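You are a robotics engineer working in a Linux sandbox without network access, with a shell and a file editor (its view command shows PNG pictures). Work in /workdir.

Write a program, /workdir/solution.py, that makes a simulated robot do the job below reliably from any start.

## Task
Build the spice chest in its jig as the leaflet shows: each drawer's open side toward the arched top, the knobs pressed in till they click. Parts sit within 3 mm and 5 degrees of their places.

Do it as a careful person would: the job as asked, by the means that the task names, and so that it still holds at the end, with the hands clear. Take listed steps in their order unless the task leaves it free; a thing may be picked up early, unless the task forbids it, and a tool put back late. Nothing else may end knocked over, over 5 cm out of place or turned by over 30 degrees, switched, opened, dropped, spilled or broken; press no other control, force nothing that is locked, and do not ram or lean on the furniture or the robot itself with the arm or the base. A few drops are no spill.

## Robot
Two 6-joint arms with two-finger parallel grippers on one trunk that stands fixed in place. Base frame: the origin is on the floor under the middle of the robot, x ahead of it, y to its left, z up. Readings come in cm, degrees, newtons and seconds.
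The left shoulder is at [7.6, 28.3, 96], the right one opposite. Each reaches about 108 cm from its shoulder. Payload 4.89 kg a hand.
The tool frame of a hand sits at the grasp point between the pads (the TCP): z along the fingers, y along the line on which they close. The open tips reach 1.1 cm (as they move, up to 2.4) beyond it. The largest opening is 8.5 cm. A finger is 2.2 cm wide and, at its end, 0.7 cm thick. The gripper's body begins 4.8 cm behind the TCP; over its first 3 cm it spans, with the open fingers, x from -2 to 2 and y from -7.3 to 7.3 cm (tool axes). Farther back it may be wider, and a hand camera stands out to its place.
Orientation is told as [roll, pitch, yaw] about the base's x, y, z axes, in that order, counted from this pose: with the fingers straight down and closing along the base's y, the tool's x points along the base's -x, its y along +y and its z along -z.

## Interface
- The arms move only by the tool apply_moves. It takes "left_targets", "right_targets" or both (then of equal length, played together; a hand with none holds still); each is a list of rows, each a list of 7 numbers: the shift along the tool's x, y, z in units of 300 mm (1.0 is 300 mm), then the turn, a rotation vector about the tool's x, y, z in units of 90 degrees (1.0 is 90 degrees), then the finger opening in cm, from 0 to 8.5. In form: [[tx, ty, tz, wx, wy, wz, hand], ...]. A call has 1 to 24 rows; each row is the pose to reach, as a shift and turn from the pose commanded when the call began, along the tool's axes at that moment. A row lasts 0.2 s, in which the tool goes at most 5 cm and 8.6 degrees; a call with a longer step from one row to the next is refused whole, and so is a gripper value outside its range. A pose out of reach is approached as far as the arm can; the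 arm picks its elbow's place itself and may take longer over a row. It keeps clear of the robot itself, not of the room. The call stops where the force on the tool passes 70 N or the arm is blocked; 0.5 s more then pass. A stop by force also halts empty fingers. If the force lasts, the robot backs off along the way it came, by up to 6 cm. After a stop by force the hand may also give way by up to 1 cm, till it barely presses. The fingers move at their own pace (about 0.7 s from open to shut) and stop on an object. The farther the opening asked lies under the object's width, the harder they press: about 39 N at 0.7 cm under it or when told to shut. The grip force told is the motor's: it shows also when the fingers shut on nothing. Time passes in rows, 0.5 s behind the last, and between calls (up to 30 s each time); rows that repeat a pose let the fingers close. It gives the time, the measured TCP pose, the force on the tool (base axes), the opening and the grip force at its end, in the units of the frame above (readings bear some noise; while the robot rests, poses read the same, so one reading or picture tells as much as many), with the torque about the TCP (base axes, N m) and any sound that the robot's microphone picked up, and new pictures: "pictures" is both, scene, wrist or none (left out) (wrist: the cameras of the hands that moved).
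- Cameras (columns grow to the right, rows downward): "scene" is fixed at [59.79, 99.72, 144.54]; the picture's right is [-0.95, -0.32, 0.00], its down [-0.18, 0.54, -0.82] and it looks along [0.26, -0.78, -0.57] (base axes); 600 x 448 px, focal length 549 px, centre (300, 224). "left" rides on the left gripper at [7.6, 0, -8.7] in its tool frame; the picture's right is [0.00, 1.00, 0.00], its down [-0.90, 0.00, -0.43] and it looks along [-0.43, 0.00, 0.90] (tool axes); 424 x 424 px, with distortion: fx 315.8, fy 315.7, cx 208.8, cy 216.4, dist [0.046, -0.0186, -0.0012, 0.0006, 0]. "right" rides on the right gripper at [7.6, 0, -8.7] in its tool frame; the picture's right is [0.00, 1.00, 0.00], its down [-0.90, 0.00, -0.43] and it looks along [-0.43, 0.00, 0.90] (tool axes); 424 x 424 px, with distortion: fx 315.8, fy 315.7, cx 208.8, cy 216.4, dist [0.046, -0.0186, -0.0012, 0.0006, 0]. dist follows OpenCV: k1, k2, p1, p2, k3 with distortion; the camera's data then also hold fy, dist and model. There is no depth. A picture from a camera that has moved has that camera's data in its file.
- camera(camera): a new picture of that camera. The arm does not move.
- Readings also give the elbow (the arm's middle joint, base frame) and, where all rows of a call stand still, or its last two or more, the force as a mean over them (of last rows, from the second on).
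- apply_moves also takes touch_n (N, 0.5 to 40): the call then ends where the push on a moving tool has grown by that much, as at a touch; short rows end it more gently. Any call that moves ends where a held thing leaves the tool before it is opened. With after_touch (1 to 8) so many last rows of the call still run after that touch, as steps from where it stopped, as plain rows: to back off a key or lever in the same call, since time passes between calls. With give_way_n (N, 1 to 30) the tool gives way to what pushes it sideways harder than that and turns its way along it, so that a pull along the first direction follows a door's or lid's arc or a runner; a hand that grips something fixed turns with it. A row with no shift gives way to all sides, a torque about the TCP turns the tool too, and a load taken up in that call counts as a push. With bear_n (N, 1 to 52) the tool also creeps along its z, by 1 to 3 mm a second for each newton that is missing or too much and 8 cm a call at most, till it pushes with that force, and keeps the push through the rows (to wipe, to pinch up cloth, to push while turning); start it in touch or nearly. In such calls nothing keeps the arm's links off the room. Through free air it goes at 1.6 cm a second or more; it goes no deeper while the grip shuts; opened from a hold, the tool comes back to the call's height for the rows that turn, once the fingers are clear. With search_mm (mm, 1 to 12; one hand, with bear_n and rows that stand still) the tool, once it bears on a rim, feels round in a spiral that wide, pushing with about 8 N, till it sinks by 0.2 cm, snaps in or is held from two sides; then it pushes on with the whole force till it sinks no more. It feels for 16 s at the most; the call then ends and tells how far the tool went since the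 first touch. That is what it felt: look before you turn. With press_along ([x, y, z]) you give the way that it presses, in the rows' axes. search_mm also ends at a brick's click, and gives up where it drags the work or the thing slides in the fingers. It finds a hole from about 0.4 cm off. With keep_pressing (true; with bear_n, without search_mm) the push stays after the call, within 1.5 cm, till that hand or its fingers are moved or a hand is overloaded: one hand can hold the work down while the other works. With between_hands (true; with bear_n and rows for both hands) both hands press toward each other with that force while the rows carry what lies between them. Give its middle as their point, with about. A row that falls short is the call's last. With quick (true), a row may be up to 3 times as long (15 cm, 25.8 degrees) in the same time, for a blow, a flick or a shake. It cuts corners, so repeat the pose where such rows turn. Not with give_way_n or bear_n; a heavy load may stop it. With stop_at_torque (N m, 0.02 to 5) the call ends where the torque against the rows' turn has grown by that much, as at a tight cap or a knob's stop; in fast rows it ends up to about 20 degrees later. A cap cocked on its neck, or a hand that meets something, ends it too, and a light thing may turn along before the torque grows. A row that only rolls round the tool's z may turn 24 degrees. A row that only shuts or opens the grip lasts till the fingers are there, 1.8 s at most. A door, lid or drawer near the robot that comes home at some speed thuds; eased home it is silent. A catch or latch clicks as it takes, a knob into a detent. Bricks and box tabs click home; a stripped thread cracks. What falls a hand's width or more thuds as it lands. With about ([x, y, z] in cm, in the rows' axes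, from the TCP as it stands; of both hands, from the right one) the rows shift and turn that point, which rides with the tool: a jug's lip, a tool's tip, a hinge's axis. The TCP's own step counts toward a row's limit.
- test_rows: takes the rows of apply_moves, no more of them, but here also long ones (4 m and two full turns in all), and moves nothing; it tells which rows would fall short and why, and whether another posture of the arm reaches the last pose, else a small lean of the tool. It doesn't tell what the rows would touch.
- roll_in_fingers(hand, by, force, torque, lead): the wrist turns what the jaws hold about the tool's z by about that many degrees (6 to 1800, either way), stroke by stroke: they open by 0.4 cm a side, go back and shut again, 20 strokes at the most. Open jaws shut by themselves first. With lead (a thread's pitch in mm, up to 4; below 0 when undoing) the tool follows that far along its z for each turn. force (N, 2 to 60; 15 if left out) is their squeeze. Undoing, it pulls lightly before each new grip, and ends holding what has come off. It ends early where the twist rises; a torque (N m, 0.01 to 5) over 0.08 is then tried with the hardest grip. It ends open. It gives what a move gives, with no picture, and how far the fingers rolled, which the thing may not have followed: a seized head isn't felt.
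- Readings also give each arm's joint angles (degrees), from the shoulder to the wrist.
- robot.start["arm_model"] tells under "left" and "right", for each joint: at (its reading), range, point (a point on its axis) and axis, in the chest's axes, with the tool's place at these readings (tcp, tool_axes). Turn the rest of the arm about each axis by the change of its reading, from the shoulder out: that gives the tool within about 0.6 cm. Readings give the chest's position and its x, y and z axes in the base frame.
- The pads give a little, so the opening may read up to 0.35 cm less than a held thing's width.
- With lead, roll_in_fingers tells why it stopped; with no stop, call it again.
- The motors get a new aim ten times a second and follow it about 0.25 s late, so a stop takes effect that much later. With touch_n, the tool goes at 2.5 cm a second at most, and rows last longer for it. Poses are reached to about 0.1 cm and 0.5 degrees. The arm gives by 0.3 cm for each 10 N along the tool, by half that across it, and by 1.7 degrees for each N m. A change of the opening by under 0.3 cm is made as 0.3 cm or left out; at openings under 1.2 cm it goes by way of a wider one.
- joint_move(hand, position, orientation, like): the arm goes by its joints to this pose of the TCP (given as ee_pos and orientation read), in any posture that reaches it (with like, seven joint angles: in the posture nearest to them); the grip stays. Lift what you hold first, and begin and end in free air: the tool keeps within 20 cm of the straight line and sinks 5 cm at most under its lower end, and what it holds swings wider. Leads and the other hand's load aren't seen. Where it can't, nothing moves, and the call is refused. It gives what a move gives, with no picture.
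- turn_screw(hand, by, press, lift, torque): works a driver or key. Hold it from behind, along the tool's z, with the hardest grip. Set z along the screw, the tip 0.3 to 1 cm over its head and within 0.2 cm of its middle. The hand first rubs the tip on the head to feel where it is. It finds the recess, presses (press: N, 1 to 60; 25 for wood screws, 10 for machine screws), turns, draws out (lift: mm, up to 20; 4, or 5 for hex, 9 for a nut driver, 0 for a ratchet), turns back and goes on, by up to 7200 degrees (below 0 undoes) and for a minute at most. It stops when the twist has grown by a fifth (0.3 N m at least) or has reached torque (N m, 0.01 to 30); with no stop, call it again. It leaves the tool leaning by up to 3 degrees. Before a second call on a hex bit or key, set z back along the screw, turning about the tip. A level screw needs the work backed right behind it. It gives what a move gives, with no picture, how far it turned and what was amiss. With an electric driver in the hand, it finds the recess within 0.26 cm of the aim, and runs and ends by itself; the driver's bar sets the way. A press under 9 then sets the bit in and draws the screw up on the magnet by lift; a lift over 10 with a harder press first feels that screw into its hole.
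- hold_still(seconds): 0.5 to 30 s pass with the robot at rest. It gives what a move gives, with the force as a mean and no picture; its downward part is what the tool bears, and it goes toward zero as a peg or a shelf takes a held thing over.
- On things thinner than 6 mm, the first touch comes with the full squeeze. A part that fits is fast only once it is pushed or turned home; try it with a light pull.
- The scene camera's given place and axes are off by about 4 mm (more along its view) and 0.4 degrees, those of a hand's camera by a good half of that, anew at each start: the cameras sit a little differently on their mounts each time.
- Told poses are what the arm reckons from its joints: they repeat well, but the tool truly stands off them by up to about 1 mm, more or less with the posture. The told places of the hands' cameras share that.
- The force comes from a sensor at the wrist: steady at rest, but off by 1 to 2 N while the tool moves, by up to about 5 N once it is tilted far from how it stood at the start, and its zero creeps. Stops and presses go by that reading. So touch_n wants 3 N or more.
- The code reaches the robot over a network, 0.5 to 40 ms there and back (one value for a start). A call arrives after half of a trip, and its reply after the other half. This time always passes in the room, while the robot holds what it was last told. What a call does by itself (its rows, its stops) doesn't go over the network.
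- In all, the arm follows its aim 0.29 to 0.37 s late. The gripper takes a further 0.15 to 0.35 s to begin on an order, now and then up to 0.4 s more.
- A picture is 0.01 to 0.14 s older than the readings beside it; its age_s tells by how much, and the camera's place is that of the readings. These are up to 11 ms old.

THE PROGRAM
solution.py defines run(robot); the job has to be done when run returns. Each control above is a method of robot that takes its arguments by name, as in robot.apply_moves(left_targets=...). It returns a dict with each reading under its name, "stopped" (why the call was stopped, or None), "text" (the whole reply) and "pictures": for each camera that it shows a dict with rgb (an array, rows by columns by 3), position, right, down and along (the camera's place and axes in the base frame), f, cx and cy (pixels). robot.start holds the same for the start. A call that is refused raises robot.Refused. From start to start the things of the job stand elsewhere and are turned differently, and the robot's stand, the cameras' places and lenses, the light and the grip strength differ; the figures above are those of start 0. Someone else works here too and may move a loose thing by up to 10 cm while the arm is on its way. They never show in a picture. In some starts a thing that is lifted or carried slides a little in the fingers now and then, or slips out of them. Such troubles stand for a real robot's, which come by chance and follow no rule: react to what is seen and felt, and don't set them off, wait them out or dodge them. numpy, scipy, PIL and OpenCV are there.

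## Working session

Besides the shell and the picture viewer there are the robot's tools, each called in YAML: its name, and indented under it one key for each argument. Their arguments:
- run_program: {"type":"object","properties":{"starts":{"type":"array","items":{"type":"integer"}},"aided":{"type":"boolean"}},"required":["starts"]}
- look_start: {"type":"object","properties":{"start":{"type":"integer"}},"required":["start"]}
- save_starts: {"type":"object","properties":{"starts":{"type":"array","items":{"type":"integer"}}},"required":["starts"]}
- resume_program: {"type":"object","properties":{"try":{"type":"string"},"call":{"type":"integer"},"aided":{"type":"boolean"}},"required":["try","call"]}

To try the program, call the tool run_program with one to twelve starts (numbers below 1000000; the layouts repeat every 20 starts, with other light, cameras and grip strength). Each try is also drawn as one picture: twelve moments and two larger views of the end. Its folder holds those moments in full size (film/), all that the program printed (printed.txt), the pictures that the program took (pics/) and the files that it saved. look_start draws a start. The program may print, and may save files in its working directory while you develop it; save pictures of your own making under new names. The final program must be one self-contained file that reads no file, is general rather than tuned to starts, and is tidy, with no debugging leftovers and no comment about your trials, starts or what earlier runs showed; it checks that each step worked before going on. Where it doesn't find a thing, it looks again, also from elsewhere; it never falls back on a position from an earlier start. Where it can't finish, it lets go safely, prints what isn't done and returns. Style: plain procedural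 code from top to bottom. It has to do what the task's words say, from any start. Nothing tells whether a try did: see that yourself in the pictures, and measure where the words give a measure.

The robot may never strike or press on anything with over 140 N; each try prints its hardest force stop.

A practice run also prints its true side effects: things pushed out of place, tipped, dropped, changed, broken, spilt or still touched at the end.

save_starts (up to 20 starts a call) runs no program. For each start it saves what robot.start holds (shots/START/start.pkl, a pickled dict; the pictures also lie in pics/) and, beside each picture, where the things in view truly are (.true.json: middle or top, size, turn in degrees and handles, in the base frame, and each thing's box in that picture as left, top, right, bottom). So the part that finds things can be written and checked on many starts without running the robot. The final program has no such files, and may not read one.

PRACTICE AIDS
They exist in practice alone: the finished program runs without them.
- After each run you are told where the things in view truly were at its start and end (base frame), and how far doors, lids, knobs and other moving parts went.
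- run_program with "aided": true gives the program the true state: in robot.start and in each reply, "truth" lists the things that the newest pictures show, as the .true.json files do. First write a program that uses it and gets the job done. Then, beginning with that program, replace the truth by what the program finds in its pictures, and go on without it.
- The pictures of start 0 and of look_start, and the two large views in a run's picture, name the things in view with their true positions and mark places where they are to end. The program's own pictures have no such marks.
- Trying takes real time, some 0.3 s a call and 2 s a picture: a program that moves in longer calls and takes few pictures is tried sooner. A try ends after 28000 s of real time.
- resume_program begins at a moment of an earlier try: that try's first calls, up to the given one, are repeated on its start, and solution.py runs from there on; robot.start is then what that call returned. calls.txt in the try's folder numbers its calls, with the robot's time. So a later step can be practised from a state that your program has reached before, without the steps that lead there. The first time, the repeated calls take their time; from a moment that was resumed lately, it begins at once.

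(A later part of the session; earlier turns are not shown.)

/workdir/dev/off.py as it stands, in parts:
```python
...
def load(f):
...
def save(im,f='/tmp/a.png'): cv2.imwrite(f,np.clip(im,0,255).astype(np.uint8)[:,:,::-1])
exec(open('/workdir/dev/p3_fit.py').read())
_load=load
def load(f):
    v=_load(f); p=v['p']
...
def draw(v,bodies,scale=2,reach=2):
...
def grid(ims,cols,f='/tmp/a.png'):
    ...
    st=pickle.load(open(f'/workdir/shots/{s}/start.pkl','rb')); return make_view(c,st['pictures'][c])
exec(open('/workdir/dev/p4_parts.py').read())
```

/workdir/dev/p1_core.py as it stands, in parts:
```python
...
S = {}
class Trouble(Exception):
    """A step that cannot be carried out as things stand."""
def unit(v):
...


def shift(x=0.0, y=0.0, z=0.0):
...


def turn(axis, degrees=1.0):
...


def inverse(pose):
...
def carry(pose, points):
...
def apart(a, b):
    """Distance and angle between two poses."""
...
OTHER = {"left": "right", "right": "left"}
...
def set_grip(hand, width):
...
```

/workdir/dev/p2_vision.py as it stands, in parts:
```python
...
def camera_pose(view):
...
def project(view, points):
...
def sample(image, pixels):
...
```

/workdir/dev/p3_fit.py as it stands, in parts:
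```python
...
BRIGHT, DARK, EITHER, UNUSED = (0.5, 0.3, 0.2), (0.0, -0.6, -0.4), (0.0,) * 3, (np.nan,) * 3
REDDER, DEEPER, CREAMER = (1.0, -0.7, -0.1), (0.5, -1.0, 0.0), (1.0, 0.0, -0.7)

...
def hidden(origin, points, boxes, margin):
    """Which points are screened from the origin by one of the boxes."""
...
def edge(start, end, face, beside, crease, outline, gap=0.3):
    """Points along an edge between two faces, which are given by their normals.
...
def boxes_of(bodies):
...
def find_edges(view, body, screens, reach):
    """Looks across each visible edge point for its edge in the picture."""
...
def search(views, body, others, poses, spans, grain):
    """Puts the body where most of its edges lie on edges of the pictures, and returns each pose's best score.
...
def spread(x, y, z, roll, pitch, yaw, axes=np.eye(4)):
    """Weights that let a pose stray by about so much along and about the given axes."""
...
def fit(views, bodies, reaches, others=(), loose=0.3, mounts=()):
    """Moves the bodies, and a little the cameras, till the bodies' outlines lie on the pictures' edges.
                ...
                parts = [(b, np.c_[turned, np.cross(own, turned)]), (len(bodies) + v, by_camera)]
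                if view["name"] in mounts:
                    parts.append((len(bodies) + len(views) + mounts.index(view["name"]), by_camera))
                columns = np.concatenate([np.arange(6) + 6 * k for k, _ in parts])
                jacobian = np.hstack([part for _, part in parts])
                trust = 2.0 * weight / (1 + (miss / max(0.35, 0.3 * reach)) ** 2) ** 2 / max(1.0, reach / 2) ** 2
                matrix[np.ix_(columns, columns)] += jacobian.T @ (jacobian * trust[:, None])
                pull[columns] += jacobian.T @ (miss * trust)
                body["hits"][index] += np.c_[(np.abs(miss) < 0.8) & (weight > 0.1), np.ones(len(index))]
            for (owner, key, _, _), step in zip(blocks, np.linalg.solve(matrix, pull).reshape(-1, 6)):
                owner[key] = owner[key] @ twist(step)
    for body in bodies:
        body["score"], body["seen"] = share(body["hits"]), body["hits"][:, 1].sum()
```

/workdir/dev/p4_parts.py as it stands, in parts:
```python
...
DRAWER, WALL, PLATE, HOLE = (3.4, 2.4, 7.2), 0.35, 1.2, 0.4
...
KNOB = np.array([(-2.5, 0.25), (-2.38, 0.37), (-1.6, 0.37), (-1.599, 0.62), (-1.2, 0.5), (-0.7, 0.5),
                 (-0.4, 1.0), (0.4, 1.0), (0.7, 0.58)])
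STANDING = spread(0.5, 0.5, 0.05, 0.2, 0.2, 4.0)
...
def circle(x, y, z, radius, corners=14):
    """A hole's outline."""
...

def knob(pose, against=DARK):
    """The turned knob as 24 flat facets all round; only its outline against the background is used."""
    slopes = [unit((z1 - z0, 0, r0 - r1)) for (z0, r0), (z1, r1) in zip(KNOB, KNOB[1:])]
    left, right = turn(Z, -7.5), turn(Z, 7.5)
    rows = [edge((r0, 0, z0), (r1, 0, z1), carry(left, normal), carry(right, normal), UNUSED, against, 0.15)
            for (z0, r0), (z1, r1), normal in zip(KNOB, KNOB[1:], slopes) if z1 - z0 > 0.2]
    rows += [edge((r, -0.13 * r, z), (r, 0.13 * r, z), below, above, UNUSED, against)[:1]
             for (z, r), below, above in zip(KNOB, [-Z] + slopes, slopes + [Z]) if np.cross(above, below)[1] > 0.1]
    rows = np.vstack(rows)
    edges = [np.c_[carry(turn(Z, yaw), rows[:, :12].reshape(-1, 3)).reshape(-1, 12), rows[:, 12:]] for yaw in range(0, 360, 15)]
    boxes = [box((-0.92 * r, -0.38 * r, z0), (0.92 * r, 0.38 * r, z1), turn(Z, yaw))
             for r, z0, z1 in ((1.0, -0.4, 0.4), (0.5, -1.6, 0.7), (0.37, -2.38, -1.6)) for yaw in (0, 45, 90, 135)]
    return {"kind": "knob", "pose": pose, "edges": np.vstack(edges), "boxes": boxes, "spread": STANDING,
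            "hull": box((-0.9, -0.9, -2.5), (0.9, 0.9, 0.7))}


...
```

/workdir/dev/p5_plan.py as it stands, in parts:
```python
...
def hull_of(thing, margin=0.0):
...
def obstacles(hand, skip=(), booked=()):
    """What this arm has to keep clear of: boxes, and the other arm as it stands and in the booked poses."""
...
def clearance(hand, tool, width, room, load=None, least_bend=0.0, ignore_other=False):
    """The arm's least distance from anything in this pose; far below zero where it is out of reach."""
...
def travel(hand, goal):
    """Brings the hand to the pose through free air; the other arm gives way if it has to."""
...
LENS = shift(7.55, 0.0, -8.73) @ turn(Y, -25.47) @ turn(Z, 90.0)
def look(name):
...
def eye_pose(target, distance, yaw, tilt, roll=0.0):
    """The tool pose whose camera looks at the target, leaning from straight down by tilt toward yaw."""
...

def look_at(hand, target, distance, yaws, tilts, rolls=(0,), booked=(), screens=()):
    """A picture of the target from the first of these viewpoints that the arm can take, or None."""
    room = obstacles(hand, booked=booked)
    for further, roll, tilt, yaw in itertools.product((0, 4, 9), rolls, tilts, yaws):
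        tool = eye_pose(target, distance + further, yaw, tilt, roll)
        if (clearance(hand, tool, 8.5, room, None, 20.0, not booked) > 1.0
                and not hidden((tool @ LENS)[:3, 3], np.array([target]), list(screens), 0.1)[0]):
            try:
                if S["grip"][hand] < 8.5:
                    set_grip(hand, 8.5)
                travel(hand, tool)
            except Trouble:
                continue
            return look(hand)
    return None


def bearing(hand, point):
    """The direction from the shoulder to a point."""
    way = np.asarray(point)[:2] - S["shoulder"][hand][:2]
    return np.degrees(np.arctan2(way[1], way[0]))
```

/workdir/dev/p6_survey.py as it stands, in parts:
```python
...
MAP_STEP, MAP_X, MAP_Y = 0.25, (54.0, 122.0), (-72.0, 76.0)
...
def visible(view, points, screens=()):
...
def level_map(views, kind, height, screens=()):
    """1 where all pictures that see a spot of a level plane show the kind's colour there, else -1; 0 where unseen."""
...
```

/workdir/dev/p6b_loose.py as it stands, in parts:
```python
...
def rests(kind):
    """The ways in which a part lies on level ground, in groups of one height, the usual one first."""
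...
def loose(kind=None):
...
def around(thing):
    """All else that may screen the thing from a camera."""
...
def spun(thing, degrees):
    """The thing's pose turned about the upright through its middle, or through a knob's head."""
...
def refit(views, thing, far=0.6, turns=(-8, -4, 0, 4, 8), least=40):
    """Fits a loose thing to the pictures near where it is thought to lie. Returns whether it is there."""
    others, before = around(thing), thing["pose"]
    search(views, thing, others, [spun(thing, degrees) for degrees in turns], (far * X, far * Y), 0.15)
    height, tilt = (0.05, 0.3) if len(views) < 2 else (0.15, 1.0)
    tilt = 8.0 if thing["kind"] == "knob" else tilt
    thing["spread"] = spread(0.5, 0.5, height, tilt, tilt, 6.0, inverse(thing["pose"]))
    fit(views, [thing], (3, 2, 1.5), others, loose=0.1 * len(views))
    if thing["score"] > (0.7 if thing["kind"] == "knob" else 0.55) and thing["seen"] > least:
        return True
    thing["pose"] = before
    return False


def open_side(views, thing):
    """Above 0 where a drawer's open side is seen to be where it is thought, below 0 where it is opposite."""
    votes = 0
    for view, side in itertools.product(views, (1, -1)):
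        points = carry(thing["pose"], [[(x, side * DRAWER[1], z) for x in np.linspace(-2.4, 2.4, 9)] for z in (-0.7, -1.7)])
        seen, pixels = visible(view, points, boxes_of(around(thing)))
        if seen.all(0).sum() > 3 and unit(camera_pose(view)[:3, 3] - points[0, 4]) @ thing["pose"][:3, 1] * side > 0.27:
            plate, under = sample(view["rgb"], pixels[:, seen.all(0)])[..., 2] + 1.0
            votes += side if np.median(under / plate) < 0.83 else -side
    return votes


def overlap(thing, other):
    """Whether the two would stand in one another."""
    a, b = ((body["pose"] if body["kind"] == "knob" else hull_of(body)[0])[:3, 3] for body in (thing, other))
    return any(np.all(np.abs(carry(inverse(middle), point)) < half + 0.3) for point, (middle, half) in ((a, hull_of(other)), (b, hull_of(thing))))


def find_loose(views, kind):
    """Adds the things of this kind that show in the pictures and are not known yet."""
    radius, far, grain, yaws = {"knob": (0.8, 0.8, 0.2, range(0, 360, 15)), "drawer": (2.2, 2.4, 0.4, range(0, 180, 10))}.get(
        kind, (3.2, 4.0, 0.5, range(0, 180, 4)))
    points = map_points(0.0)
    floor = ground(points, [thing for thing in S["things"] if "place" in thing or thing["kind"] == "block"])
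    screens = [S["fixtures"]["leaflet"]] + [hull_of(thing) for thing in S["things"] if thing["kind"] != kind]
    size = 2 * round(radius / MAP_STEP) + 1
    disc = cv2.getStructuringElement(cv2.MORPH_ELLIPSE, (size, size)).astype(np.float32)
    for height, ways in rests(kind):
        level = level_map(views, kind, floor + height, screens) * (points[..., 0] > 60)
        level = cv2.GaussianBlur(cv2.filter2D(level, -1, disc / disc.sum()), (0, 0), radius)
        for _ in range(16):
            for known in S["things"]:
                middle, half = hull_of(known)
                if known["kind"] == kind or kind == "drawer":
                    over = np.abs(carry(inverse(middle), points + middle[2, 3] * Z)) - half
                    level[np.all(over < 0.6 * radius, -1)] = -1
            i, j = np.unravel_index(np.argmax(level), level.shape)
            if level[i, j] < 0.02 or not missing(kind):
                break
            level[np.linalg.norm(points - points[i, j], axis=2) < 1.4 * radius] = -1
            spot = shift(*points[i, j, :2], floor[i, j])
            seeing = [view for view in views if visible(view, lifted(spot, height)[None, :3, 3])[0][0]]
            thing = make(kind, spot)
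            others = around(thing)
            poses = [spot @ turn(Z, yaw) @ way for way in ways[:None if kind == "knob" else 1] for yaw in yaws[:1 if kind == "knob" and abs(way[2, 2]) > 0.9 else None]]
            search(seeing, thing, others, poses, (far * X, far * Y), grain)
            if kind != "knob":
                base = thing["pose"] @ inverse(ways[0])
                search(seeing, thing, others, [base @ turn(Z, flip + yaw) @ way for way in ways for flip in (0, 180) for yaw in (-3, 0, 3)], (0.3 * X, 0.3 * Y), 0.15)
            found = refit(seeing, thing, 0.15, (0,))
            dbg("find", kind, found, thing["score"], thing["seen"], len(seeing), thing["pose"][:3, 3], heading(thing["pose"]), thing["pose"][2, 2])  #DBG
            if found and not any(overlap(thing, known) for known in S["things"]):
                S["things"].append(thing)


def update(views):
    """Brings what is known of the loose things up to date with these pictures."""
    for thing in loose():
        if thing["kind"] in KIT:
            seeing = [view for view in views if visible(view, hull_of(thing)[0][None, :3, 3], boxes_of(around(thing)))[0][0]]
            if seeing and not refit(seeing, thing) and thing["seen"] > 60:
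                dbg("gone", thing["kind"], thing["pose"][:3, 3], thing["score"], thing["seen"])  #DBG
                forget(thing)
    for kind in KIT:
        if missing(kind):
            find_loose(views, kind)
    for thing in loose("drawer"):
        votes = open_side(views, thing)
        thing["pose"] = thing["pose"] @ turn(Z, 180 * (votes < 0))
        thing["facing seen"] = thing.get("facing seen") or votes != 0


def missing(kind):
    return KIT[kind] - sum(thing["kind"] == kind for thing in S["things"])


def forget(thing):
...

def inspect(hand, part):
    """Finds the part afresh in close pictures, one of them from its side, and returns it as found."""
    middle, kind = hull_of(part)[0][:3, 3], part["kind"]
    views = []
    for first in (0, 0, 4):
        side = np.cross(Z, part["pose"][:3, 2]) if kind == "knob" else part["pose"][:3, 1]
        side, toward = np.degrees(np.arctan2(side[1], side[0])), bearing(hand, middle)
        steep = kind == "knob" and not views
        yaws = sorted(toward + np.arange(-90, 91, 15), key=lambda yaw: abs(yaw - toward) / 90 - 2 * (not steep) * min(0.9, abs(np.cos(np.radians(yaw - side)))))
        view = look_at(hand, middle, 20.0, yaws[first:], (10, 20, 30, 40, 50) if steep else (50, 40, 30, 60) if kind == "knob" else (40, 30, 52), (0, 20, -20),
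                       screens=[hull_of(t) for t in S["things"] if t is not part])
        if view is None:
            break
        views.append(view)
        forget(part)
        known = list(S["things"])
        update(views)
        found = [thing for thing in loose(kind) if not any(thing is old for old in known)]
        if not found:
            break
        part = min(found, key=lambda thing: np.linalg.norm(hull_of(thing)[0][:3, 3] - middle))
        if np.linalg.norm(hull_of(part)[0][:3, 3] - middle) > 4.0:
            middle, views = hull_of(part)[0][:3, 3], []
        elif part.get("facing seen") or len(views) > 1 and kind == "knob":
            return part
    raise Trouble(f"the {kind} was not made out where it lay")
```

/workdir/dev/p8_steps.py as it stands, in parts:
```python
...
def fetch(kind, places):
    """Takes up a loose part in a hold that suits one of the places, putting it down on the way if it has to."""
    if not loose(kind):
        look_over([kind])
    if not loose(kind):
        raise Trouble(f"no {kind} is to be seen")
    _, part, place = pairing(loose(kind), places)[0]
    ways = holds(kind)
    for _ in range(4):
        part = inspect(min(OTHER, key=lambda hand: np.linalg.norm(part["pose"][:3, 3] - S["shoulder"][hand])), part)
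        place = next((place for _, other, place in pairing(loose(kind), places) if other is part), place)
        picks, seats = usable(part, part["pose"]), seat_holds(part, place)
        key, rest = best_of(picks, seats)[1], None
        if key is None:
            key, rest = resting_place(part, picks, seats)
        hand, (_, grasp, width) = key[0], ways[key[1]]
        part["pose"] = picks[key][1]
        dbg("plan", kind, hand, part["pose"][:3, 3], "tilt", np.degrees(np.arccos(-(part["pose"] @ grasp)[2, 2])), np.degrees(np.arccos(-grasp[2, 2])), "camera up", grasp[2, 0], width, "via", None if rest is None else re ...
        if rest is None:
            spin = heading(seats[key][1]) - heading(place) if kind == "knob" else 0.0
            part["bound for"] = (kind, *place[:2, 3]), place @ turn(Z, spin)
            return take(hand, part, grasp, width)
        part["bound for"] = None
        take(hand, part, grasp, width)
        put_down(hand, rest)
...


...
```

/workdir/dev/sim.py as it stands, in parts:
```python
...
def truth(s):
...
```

View /tmp/a.png

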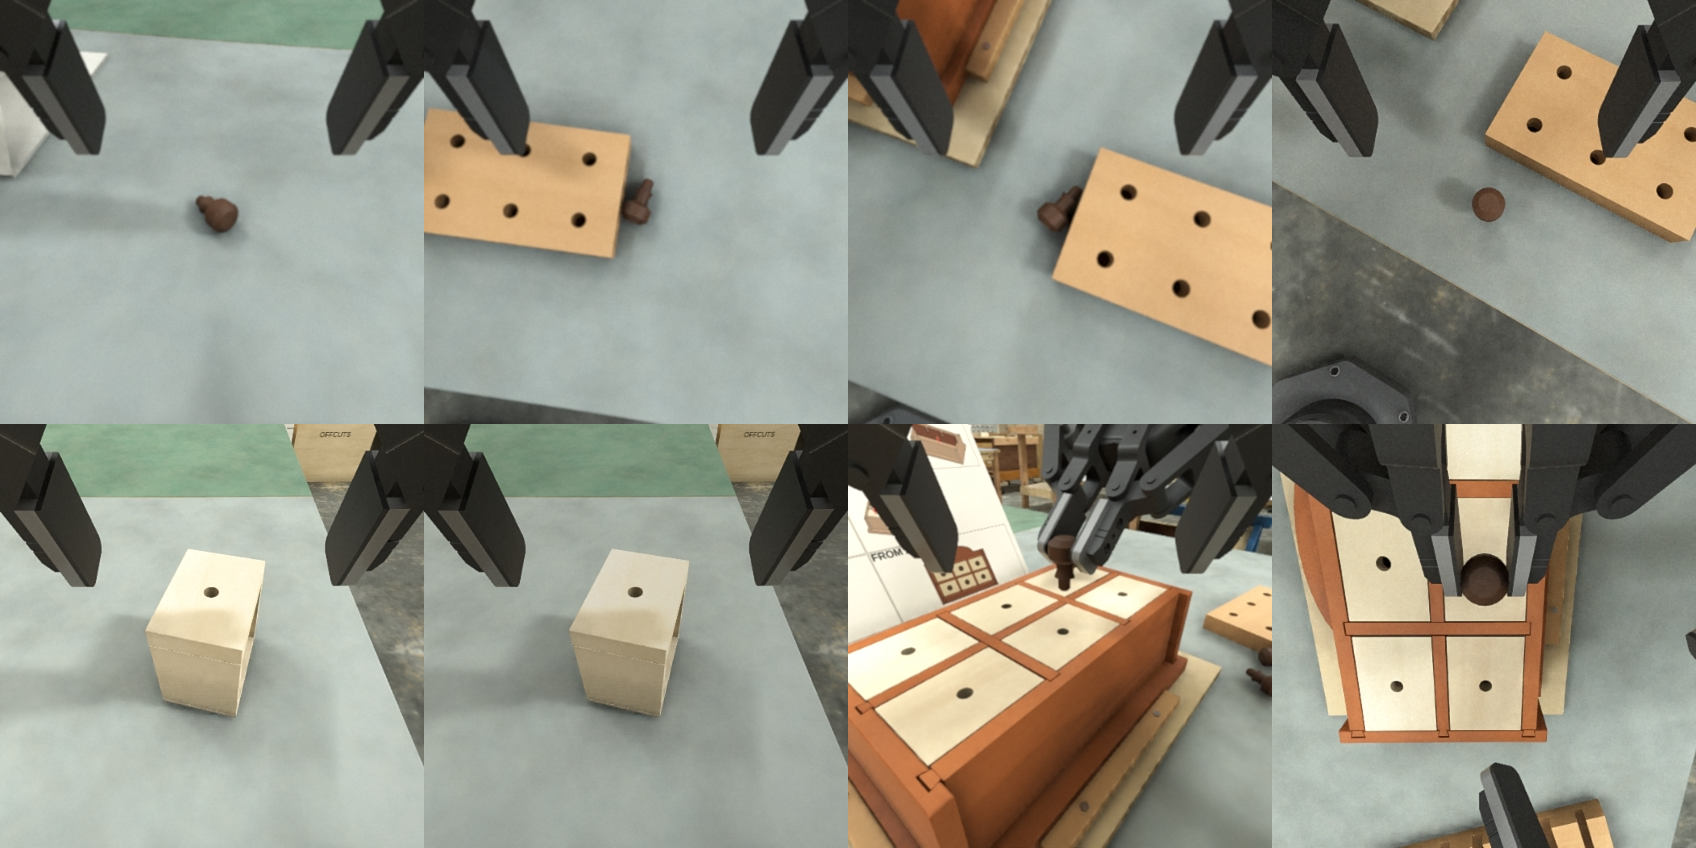

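```bash
cd /workdir/dev; cat > rep.py <<'E'
exec(open('/workdir/dev/sim.py').read())
def dbg(*a):
    def f(x):
        if isinstance(x,(float,np.floating)): return f'{x:.2f}'
        if isinstance(x,(list,tuple)): return '('+' '.join(map(f,x))+')'
        return str(x)
    if not QUIET[0]: print(*map(f,a))
QUIET=[False]
def state(r,s,name):
    S.clear(); S.update(pickle.load(open(f'/workdir/runs/{r}_start{s}/state_{name}.pkl','rb')))
def vw(r,s,n): return load(f'/workdir/runs/{r}_start{s}/v{n:03d}.pkl')
def crop(v,bodies,pt,half=45,sc=4):
    im=draw(v,bodies,sc); c=project(v,np.array([pt]))[0]; x,y=np.clip(c,half,424-half).astype(int)
    return im[(y-half)*sc:(y+half)*sc,(x-half)*sc:(x+half)*sc]
E
sed -n 14,31p off.py; cat > /tmp/t2.py <<'E'
exec(open('/workdir/dev/rep.py').read())
ims=[]
for s,st,n,p in ((46,16,173,(103.5,-25.4)),(46,16,174,(73.9,-32.4)),(46,16,175,(73.3,-16)),(50,18,203,(65.44,-9.49))):
    state('023',s,st); v=vw('023',s,n)
    S['things']=[t for t in S['things'] if 'place' in t or t['kind']!='knob']
    k=knob(np.eye(4)); spot=shift(*p,74)
    poses=[spot@turn(Z,y)@w for w in rests('knob')[0][1] for y in range(0,360,15)]
    sc=search([v],k,around(k),poses,(1.4*X,1.4*Y),0.1)
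    ims.append(crop(v,[k],k['pose'][:3,3]))
    k['spread']=spread(0.5,0.5,0.05,8,8,6,inverse(k['pose'])); fit([v],[k],(3,2,1.5),around(k),loose=0.1)
    print(s,n,k['pose'][:3,3],k['pose'][:3,2],k['score'],k['seen'],sc.max())
    ims.append(crop(v,[k],k['pose'][:3,3]))
grid(ims,4)
E
python3 /tmp/t2.py
```

```text
def load(f):
    v=_load(f); p=v['p']
    for h in OTHER: v['blockers']+=hand_boxes(p['tools'][h],p['open'][h])
    return v
def draw(v,bodies,scale=2,reach=2):
    im=cv2.resize(v['rgb'],None,fx=scale,fy=scale,interpolation=cv2.INTER_CUBIC)
    for b in bodies:
        if not len(b['edges']): continue
        idx,t,a,w=find_edges(v,b,boxes_of([o for o in bodies if o is not b]),reach)
        if not len(idx): continue
        px=project(v,carry(b['pose'],b['edges'][idx,:3])); m=np.abs(((t-px)*a).sum(1))
        for q,mm,ww in zip(px,m,w):
            cv2.circle(im,tuple(np.round(((q+.5)*scale-.5)*16).astype(int)),16,(0,255,0) if mm<.8 and ww>.1 else (0,0,255),-1,cv2.LINE_AA,4)
    return im[::-1,::-1] if v['name']!='scene' else im
def grid(ims,cols,f='/tmp/a.png'):
    ims=list(ims)
    while len(ims)%cols: ims.append(np.zeros_like(ims[0]))
    save(np.vstack([np.hstack(ims[i:i+cols]) for i in range(0,len(ims),cols)]),f)
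46 173 [103.352 -25.256  75.063] [-0.664 -0.676  0.318] 0.7164179104477612 67.0 36.051362015185404
46 174 [ 73.153 -32.175  74.996] [-0.964  0.257  0.07 ] 0.7619047619047619 84.0 30.4832627839267
46 175 [ 73.287 -15.902  75.071] [-0.926  0.325  0.194] 0.5056179775280899 89.0 29.67680842347975
50 203 [65.798 -9.501 75.071] [ 0.475 -0.825  0.305] 0.34782608695652173 92.0 16.55227186817711
```

View /tmp/a.png

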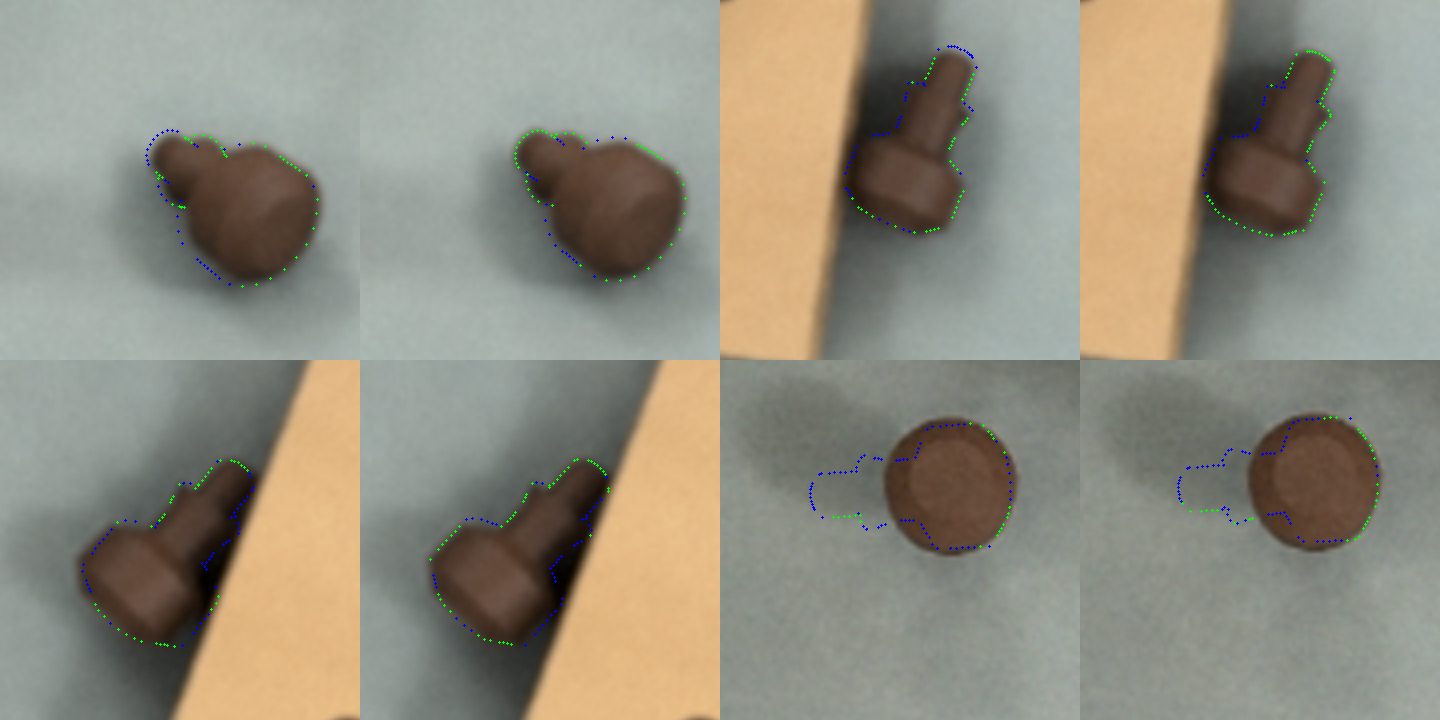

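```bash
cd /workdir/dev; cp p6b_loose.py old/p6b_v2.py; python3 - <<'E'
f='p4_parts.py'; s=open(f).read()
s=s.replace('def knob(pose, against=DARK):','def knob(pose, against=BROWNER):')
s=s.replace('''    rows += [edge((r, -0.13 * r, z), (r, 0.13 * r, z), below, above, UNUSED, against)[:1]
''','''    rows += [edge((r, -0.21 * r, z), (r, 0.21 * r, z), below, above, UNUSED, against)[:1 + (r > 0.8)]
''')
open(f,'w').write(s)
f='p3_fit.py'; s=open(f).read()
s=s.replace('REDDER, DEEPER, CREAMER = (1.0, -0.7, -0.1), (0.5, -1.0, 0.0), (1.0, 0.0, -0.7)','REDDER, DEEPER, CREAMER, BROWNER = (1.0, -0.7, -0.1), (0.5, -1.0, 0.0), (1.0, 0.0, -0.7), (1.0, -1.0, -0.3)')
s=s.replace('''np.c_[(np.abs(miss) < 0.8) & (weight > 0.1), np.ones(len(index))]''','''np.c_[(np.abs(miss) < np.maximum(0.8, 22.0 / local[:, 2])) & (weight > 0.1), np.ones(len(index))]''')
open(f,'w').write(s)
E
cat > /tmp/t2.py <<'E'
exec(open('/workdir/dev/rep.py').read())
import re
# residuals of the knob profile over all two-view inspections
res={}; out=[]
for s in (40,41,42,46,50):
    L=open(f'/workdir/runs/023_start{s}/log.txt').read().split('\n'); st=None
    for l in L:
        m=re.search(r'CHECKPOINT (\S+)',l)
        if m: st=m.group(1)
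        m=re.search(r'p(\d+) plan knob \w+ \[\s*(\S+)\s+(\S+)\s+(\S+)\s*\]',l)
        if m:
            n=int(m.group(1)); state('023',s,st); vs=[vw('023',s,n-1),vw('023',s,n)]
            nxt=vw('023',s,n+1) ; p=np.array([float(x) for x in m.groups()[1:]])
            P=min((q for k,q in nxt['p']['things'] if k=='knob'),key=lambda q:np.linalg.norm(q[:3,3]-p))
            S['things']=[t for t in S['things'] if t['kind']=='block']
            line_=f'{s} {n} z {P[2,3]:.2f} ax {P[2,2]:.2f} '
            for col in (DARK,BROWNER):
                k=knob(P,col); ok=refit(vs,k,0.15,(0,)); line_+=f' {k["score"]:.2f} {k["pose"][2,3]:.2f} {k["pose"][2,2]:.2f}|'
                for v in vs:
                    idx,t,a,w=find_edges(v,k,[],2); px=project(v,carry(k['pose'],k['edges'][idx,:3])); m_=((t-px)*a).sum(1)*np.linalg.norm(k['pose'][:3,3]-v['told'][:3,3])/316
                    for i,mm,ww in zip(idx,m_,w):
                        if ww>.3: e=k['edges'][i]; res.setdefault((col==DARK,round(e[2]*5)/5,abs(e[5])<.05),[]).append(-mm)
            print(line_)
for key in sorted(res):
    if len(res[key])>30: print(key,len(res[key]),'%.3f'%np.median(res[key]),end='; ')
E
python3 /tmp/t2.py
```

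```text
40 141 z 75.09 ax 0.30  0.95 75.10 0.30| 0.92 75.10 0.29|
40 151 z 74.97 ax 0.00  0.97 74.96 -0.01| 0.90 74.91 -0.02|
40 160 z 74.99 ax 0.01  0.97 74.98 0.01| 0.97 74.96 0.00|
40 163 z 75.05 ax 0.27  0.98 75.05 0.27| 0.94 75.05 0.26|
41 141 z 75.07 ax 0.29  0.97 75.08 0.29| 0.97 75.06 0.28|
41 150 z 75.07 ax 0.28  0.77 75.07 0.28| 0.82 75.06 0.28|
41 159 z 74.99 ax 0.03  1.00 75.00 0.03| 0.99 74.98 0.03|
41 168 z 75.02 ax 0.00  1.00 75.03 0.00| 1.00 75.00 -0.01|
41 177 z 74.99 ax -0.00  0.99 75.01 0.00| 1.00 74.99 -0.01|
41 180 z 75.12 ax 0.29  0.98 75.09 0.29| 0.99 75.12 0.30|
41 189 z 75.00 ax -0.00  0.98 74.99 -0.01| 0.98 75.00 -0.00|
42 146 z 75.04 ax 0.05  1.00 75.03 0.03| 0.94 75.01 0.03|
42 155 z 75.10 ax 0.29  0.88 75.10 0.28| 0.91 75.10 0.28|
42 160 z 74.99 ax -0.01  0.97 74.99 -0.01| 0.95 75.00 -0.01|
42 165 z 75.07 ax 0.01  0.99 75.09 0.02| 0.87 75.03 0.00|
42 174 z 75.00 ax 0.00  0.99 74.97 -0.01| 0.99 74.98 -0.01|
42 189 z 74.98 ax 0.21  0.93 74.98 0.26| 0.90 74.96 0.26|
42 192 z 75.07 ax 0.28  0.94 75.08 0.27| 0.88 75.09 0.27|
42 207 z 75.14 ax 0.31  0.93 75.10 0.29| 0.92 75.08 0.28|
46 141 z 75.15 ax 0.30  0.91 75.14 0.31| 0.91 75.12 0.29|
46 150 z 75.02 ax -0.01  0.97 75.01 -0.02| 0.92 75.01 -0.02|
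46 165 z 75.06 ax 0.26  0.88 75.09 0.27| 0.82 75.04 0.24|
50 141 z 75.03 ax -0.01  0.98 75.03 -0.01| 0.91 74.98 -0.04|
50 150 z 75.02 ax 0.03  0.97 75.01 0.02| 0.98 75.02 0.03|
50 159 z 75.03 ax -0.01  0.99 75.03 -0.00| 0.99 75.03 -0.01|
50 162 z 75.10 ax 0.27  0.94 75.13 0.28| 0.93 75.11 0.27|
50 171 z 75.13 ax 0.28  0.94 75.15 0.29| 0.90 75.11 0.28|
50 174 z 75.04 ax 0.00  0.99 75.02 -0.00| 0.95 75.03 -0.00|
50 183 z 75.02 ax -0.01  1.00 75.03 0.00| 0.99 75.02 -0.00|
50 186 z 75.12 ax 0.30  0.99 75.10 0.29| 0.91 75.07 0.26|
(False, -2.6, np.True_) 39 -0.011; (False, -2.4, np.True_) 624 -0.014; (False, -2.2, np.False_) 239 0.001; (False, -2.0, np.False_) 233 0.003; (False, -1.8, np.False_) 214 0.009; (False, -1.6, np.True_) 394 -0.011; (False, -1.4, np.False_) 339 -0.020; (False, -1.0, np.False_) 325 -0.008; (False, -0.8, np.False_) 100 0.003; (False, -0.6, np.False_) 251 -0.005; (False, -0.4, np.False_) 96 -0.012; (False, -0.4, np.True_) 320 -0.036; (False, -0.2, np.False_) 225 -0.030; (False, 0.0, np.False_) 225 -0.029; (False, 0.2, np.False_) 235 -0.030; (False, 0.4, np.False_) 116 -0.014; (False, 0.4, np.True_) 282 -0.043; (False, 0.6, np.False_) 351 -0.007; (False, 0.8, np.True_) 496 -0.008; (True, -2.6, np.True_) 40 -0.008; (True, -2.4, np.True_) 629 -0.010; (True, -2.2, np.False_) 240 0.005; (True, -2.0, np.False_) 238 0.006; (True, -1.8, np.False_) 214 0.011; (True, -1.6, np.True_) 420 -0.008; (True, -1.4, np.False_) 351 -0.016; (True, -1.0, np.False_) 336 -0.006; (True, -0.8, np.False_) 104 0.006; (True, -0.6, np.False_) 276 -0.005; (True, -0.4, np.False_) 97 -0.014; (True, -0.4, np.True_) 327 -0.036; (True, -0.2, np.False_) 238 -0.029; (True, 0.0, np.False_) 238 -0.029; (True, 0.2, np.False_) 238 -0.030; (True, 0.4, np.False_) 117 -0.014; (True, 0.4, np.True_)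 288 -0.040; (True, 0.6, np.False_) 353 -0.007; (True, 0.8, np.True_) 511 -0.006; 
```

```bash
cd /workdir/dev; python3 - <<'E'
f='p4_parts.py'; s=open(f).read()
s=s.replace('(-0.4, 1.0), (0.4, 1.0), (0.7, 0.58)','(-0.4, 0.97), (0.4, 0.97), (0.7, 0.58)')
open(f,'w').write(s)

f='p5_plan.py'; s=open(f).read()
old=s[s.index('def look_at('):s.index('def bearing(')]
new='''def look_from(hand, tools, target, booked=(), screens=()):
    """A picture of the target from the first of these tool poses that the arm can take, or None."""
    room = obstacles(hand, booked=booked)
    for tool in tools:
        if (clearance(hand, tool, 8.5, room, None, 20.0, not booked) > 1.0
                and not hidden((tool @ LENS)[:3, 3], np.array([target]), list(screens), 0.1)[0]):
            try:
                if S["grip"][hand] < 8.5:
                    set_grip(hand, 8.5)
                travel(hand, tool)
            except Trouble:
                continue
            return look(hand)
    return None


def look_at(hand, target, distance, yaws, tilts, rolls=(0,), booked=(), screens=()):
    choices = itertools.product((0, 4, 9), rolls, tilts, yaws)
    return look_from(hand, (eye_pose(target, distance + more, yaw, tilt, roll) for more, roll, tilt, yaw in choices), target, booked, screens)


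def look_closely(target, wish, earlier, screens):
    """A close picture from a new direction; wish gives the cost of each direction from the target to the camera."""
    hand = min(OTHER, key=lambda hand: np.linalg.norm(target - S["shoulder"][hand]))
    options = []
    for turned, tilt, roll, distance in itertools.product(range(-90, 91, 15), range(10, 61, 10), (0, -20, 20, -35, 35), (20, 27)):
        tool = eye_pose(target, distance, bearing(hand, target) + turned, tilt, roll)
        sight = -(tool @ LENS)[:3, 2]
        alike = sum(max(0.0, -sight @ view["told"][:3, 2] - 0.8) for view in earlier)
        options.append((wish(sight) + 5 * alike + abs(turned) / 400 + abs(roll) / 150 + distance / 25, tool))
    return look_from(hand, [tool for _, tool in sorted(options, key=lambda option: option[0])], target, screens=screens)


'''
s=s.replace(old,new)
open(f,'w').write(s)

f='p6b_loose.py'; s=open(f).read()
old=s[s.index('def open_side('):s.index('def overlap(')]
new='''def opens(views, thing, normal, inner, outer, limit):
    """Votes on whether a face has an opening, in which its inner points look darker than its outer ones."""
    votes, points = 0, carry(thing["pose"], [inner, outer])
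    for view in views:
        seen, pixels = visible(view, points, boxes_of(around(thing)))
        if seen.all(0).sum() > 3 and unit(camera_pose(view)[:3, 3] - points[0].mean(0)) @ thing["pose"][:3, :3] @ normal > 0.27:
            inside, outside = sample(view["rgb"], pixels[:, seen.all(0)])[..., 2] + 1.0
            votes += 1 if np.median(inside / outside) < limit else -1
    return votes


def orient(views, thing):
    """Turns a drawer's pose so that its hole and its open side are where they show, and notes the axis still in doubt."""
    _, y, height = DRAWER
    votes = sum(end * opens(views, thing, end * Z, circle(0, 0, z, 0.1), circle(0, 0, z, 0.9), 0.75) for end, z in ((1, 0), (-1, -height)))
    if votes < 0:
        thing["pose"] = thing["pose"] @ shift(z=-height) @ turn(Y, 180)
    if votes == 0 and thing.get("doubt", 2) == 2:
        thing["doubt"] = 2
        return
    strips = {side: [[(x, side * y, z) for x in np.linspace(-2.4, 2.4, 9)] for z in (-1.7, -0.7)] for side in (1, -1)}
    votes = sum(side * opens(views, thing, side * Y, *strips[side], 0.83) for side in strips)
    thing["pose"] = thing["pose"] @ turn(Z, 180 * (votes < 0))
    thing["doubt"] = None if votes or thing.get("doubt", 2) is None else 1


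'''
s=s.replace(old,new)
old=s[s.index('    size = 2 * round(radius'):s.index('        for _ in range(16):')]
new='''    steps = np.arange(-4.5, 4.6, MAP_STEP)
    away = np.hypot(*np.meshgrid(steps, steps))
    disc, ring = (part / part.sum() for part in (away < radius + 0.1, (away > 3.0) & (away < 4.5)))
    for height, ways in rests(kind):
        level = ((level_map(views, kind, floor + height, screens) > 0) & (points[..., 0] > 60)).astype(np.float32)
        level = cv2.GaussianBlur(cv2.filter2D(level, -1, disc - ring * (kind == "knob")), (0, 0), 0.8 * radius)
'''
s=s.replace(old,new)
s=s.replace('if level[i, j] < 0.02 or','if level[i, j] < 0.45 or')
old=s[s.index('            if kind != "knob":\n                base'):s.index('            dbg("find"')]
new='''            if kind != "knob":
                search(seeing, thing, others, [spun(thing, yaw) for yaw in (-4, -2, 0, 2, 4)], (0.3 * X, 0.3 * Y), 0.15)
            if kind == "drawer":
                orient(seeing, thing)
            found = refit(seeing, thing, 0.15, (0,))
'''
s=s.replace(old,new)
old=s[s.index('        votes = open_side('):s.index('def missing(')]
s=s.replace(old,'        orient(views, thing)\n\n\n')
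s=s.replace('(0.7 if thing["kind"] == "knob" else 0.55)','(0.62 if thing["kind"] == "knob" else 0.55)')
a=s.index('def inspect(')
s=s[:a]+'''def inspect(part):
    """Finds the part afresh in close pictures that settle how it lies, and returns it as found."""
    middle, kind = hull_of(part)[0][:3, 3], part["kind"]
    views, found = [], None
    for _ in range(5):
        axis = part["pose"][:3, 2 if kind == "knob" or found and part["doubt"] == 2 else 1]
        if kind == "knob":
            wish = (lambda sight: 2 * abs(sight[2] - 0.65) + abs(sight @ axis)) if views else (lambda sight: 2 * (1 - sight[2]))
        else:
            wish = lambda sight: 3 * max(0.0, 0.6 - abs(sight @ axis)) + 2 * abs(sight[2] - 0.75)
        view = look_closely(middle, wish, views, [hull_of(thing) for thing in S["things"] if thing is not part])
        if view is None:
            break
        views.append(view)
        forget(part)
        known = list(S["things"])
        update(views)
        found = [thing for thing in loose(kind) if not any(thing is old for old in known)]
        if found:
            part = min(found, key=lambda thing: np.linalg.norm(hull_of(thing)[0][:3, 3] - middle))
            if np.linalg.norm(hull_of(part)[0][:3, 3] - middle) > 4.0:
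                middle, views = hull_of(part)[0][:3, 3], []
            elif len(views) > 1 if kind == "knob" else part["doubt"] is None:
                return part
        elif len(views) > 1:
            break
    raise Trouble(f"the {kind} was not made out where it lay")
'''
open(f,'w').write(s)
f='p8_steps.py'; s=open(f).read()
s=s.replace('inspect(min(OTHER, key=lambda hand: np.linalg.norm(part["pose"][:3, 3] - S["shoulder"][hand])), part)','inspect(part)')
open(f,'w').write(s)
E
cat > /tmp/t2.py <<'E'
exec(open('/workdir/dev/rep.py').read())
def test(s,st,ns,kind):
    state('023',s,st); S['things']=[t for t in S['things'] if 'place' in t or t['kind']!=kind]
    print('--',s,ns); t=time.time()
    vs=[vw('023',s,n) for n in ns]; L=[]
    global dbg
    dbg=lambda *a: L.append(a)
    find_loose(vs,kind)
    print(len(L),'cands %.1fs'%(time.time()-t),[(a[2],round(a[3],2),int(a[4]),a[6].round(1).tolist()) for a in L if a[3]>.45][:5],[t.get('doubt') for t in loose(kind)])
test(46,16,[173],'knob');test(46,16,[174],'knob');test(46,16,[175],'knob');test(50,18,[203],'knob')
test(49,11,[120],'drawer');test(49,11,[120,121,122],'drawer')
for s in (40,41,42,45,46,48,49,50):
    test(s,'survey',[14,15,16,17],'knob')
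    state('023',s,'survey'); S['things']=[t for t in S['things'] if t['kind']!='drawer']; find_loose([vw('023',s,n) for n in (14,15,16,17)],'drawer')
    T=[shift(t['centre'][0],t['centre'][1],81.2)@turn(Z,t['yaw']) for t in truth(s%20) if t['name']=='spice drawer']
    print('drawers',[(t['doubt'],*np.round(min((apart(t['pose'],q) for q in T)),1).tolist()) for t in loose('drawer')])
E
python3 /tmp/t2.py
```

```text
-- 46 [173]
1 cands 0.4s [(True, np.float64(0.82), 91, [103.4, -25.3, 75.0])] [None]
-- 46 [174]
2 cands 0.5s [(False, np.float64(0.5), 101, [72.8, -32.2, 77.3]), (True, np.float64(0.8), 94, [73.1, -32.2, 75.1])] [None]
-- 46 [175]
5 cands 0.9s [(False, np.float64(0.59), 96, [73.3, -16.0, 75.1])] []
-- 50 [203]
1 cands 0.4s [(False, np.float64(0.58), 76, [65.8, -9.2, 74.7])] []
-- 49 [120]
11 cands 3.4s [(True, np.float64(0.97), 212, [105.6, -42.2, 81.2])] [1]
-- 49 [120, 121, 122]
8 cands 4.4s [(True, np.float64(0.64), 492, [105.5, -42.2, 74.2])] [1]
-- 40 [14, 15, 16, 17]
6 cands 2.0s [(True, np.float64(0.95), 208, [105.2, -7.6, 75.0]), (True, np.float64(0.98), 166, [99.0, -7.3, 75.0]), (True, np.float64(0.99), 95, [64.3, 18.5, 75.1]), (True, np.float64(1.0), 93, [62.7, 13.9, 75.0]), (True, np.float64(0.89), 98, [61.4, -1.8, 76.6])] [None, None, None, None, None, None]
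drawers [(None, 0.1, 0.6), (None, 0.1, 0.3), (None, 0.1, 0.5), (1, 0.1, 0.2), (1, 0.1, 179.7), (None, 0.1, 0.5)]
-- 41 [14, 15, 16, 17]
6 cands 3.1s [(True, np.float64(0.94), 205, [72.0, -7.9, 75.1]), (True, np.float64(1.0), 263, [87.8, -36.3, 75.0]), (True, np.float64(0.99), 359, [85.8, -22.5, 75.0]), (True, np.float64(1.0), 294, [94.6, -35.2, 75.0]), (True, np.float64(0.96), 388, [91.4, -22.8, 75.0])] [None, None, None, None, None, None]
drawers [(1, 0.1, 179.8), (None, 0.1, 0.4), (None, 0.1, 0.2), (1, 0.2, 179.8), (1, 0.1, 0.3), (None, 0.1, 0.1)]
-- 42 [14, 15, 16, 17]
6 cands 2.4s [(True, np.float64(0.89), 151, [65.1, -13.7, 75.1]), (True, np.float64(0.66), 102, [68.4, 4.5, 75.1]), (True, np.float64(0.92), 139, [88.6, -48.7, 74.9]), (True, np.float64(0.86), 290, [70.8, -19.2, 75.0]), (True, np.float64(0.9), 345, [98.1, -29.6, 75.0])] [None, None, None, None, None, None]
drawers [(None, 0.2, 0.5), (None, 0.1, 0.7), (None, 0.2, 0.5), (None, 0.1, 0.6), (None, 0.2, 0.4), (1, 0.2, 0.2)]
-- 45 [14, 15, 16, 17]
6 cands 2.2s [(True, np.float64(0.97), 77, [62.2, -8.9, 74.7]), (True, np.float64(0.98), 204, [99.2, -17.3, 75.0]), (True, np.float64(0.98), 84, [71.0, -36.1, 75.1]), (True, np.float64(0.98), 192, [70.0, -9.9, 75.0]), (True, np.float64(0.98), 187, [75.7, -42.1, 75.0])] [None, None, None, None, None, None]
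drawers [(None, 0.2, 0.4), (None, 0.1, 0.3), (None, 0.2, 0.5), (None, 0.2, 0.2), (None, 0.2, 0.3), (None, 0.2, 0.2)]
-- 46 [14, 15, 16, 17]
6 cands 2.4s [(True, np.float64(0.69), 220, [73.3, -15.9, 75.1]), (True, np.float64(0.76), 97, [66.4, -32.6, 75.1]), (True, np.float64(0.92), 290, [85.3, -28.3, 75.1]), (True, np.float64(0.73), 98, [73.2, -32.2, 75.0]), (True, np.float64(0.75), 350, [87.9, -12.5, 75.0])] [None, None, None, None, None, None]
drawers [(None, 0.1, 0.6), (None, 0.2, 0.8), (None, 0.2, 1.1), (None, 0.2, 0.4), (None, 0.1, 0.2), (None, 0.2, 0.5)]
-- 48 [14, 15, 16, 17]
6 cands 1.8s [(True, np.float64(0.96), 107, [62.6, 9.5, 75.0]), (True, np.float64(0.86), 103, [61.2, -20.4, 75.1]), (True, np.float64(0.96), 200, [85.4, -39.9, 75.0]), (True, np.float64(0.89), 98, [69.3, 2.6, 75.1]), (True, np.float64(0.91), 196, [71.3, -18.8, 75.0])] [None, None, None, None, None, None]
drawers [(None, 0.1, 0.6), (None, 0.1, 0.5), (None, 0.1, 0.3), (1, 0.2, 0.7), (1, 0.2, 179.6), (1, 0.1, 179.6)]
-- 49 [14, 15, 16, 17]
6 cands 2.4s [(True, np.float64(0.84), 94, [70.6, 5.5, 75.0]), (True, np.float64(0.77), 372, [88.6, -11.5, 75.0]), (True, np.float64(0.84), 190, [74.6, -25.9, 75.0]), (True, np.float64(0.98), 200, [101.6, -18.1, 74.9]), (True, np.float64(0.99), 252, [69.5, -15.2, 75.0])] [None, None, None, None, None, None]
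drawers [(1, 0.1, 179.8), (1, 0.2, 180.0), (1, 0.2, 0.4), (None, 0.2, 0.6), (None, 0.2, 0.4)]
-- 50 [14, 15, 16, 17]
6 cands 2.4s [(True, np.float64(0.96), 228, [98.4, -30.0, 75.0]), (True, np.float64(0.94), 195, [92.3, -34.8, 75.0]), (True, np.float64(1.0), 89, [63.2, 12.8, 75.0]), (True, np.float64(0.97), 193, [102.5, -8.6, 74.9]), (True, np.float64(0.98), 371, [83.3, -9.1, 75.0])] [None, None, None, None, None, None]
drawers [(None, 0.2, 0.5), (1, 0.2, 179.9), (None, 0.2, 0.3), (None, 0.2, 0.5), (None, 0.2, 0.3)]
```

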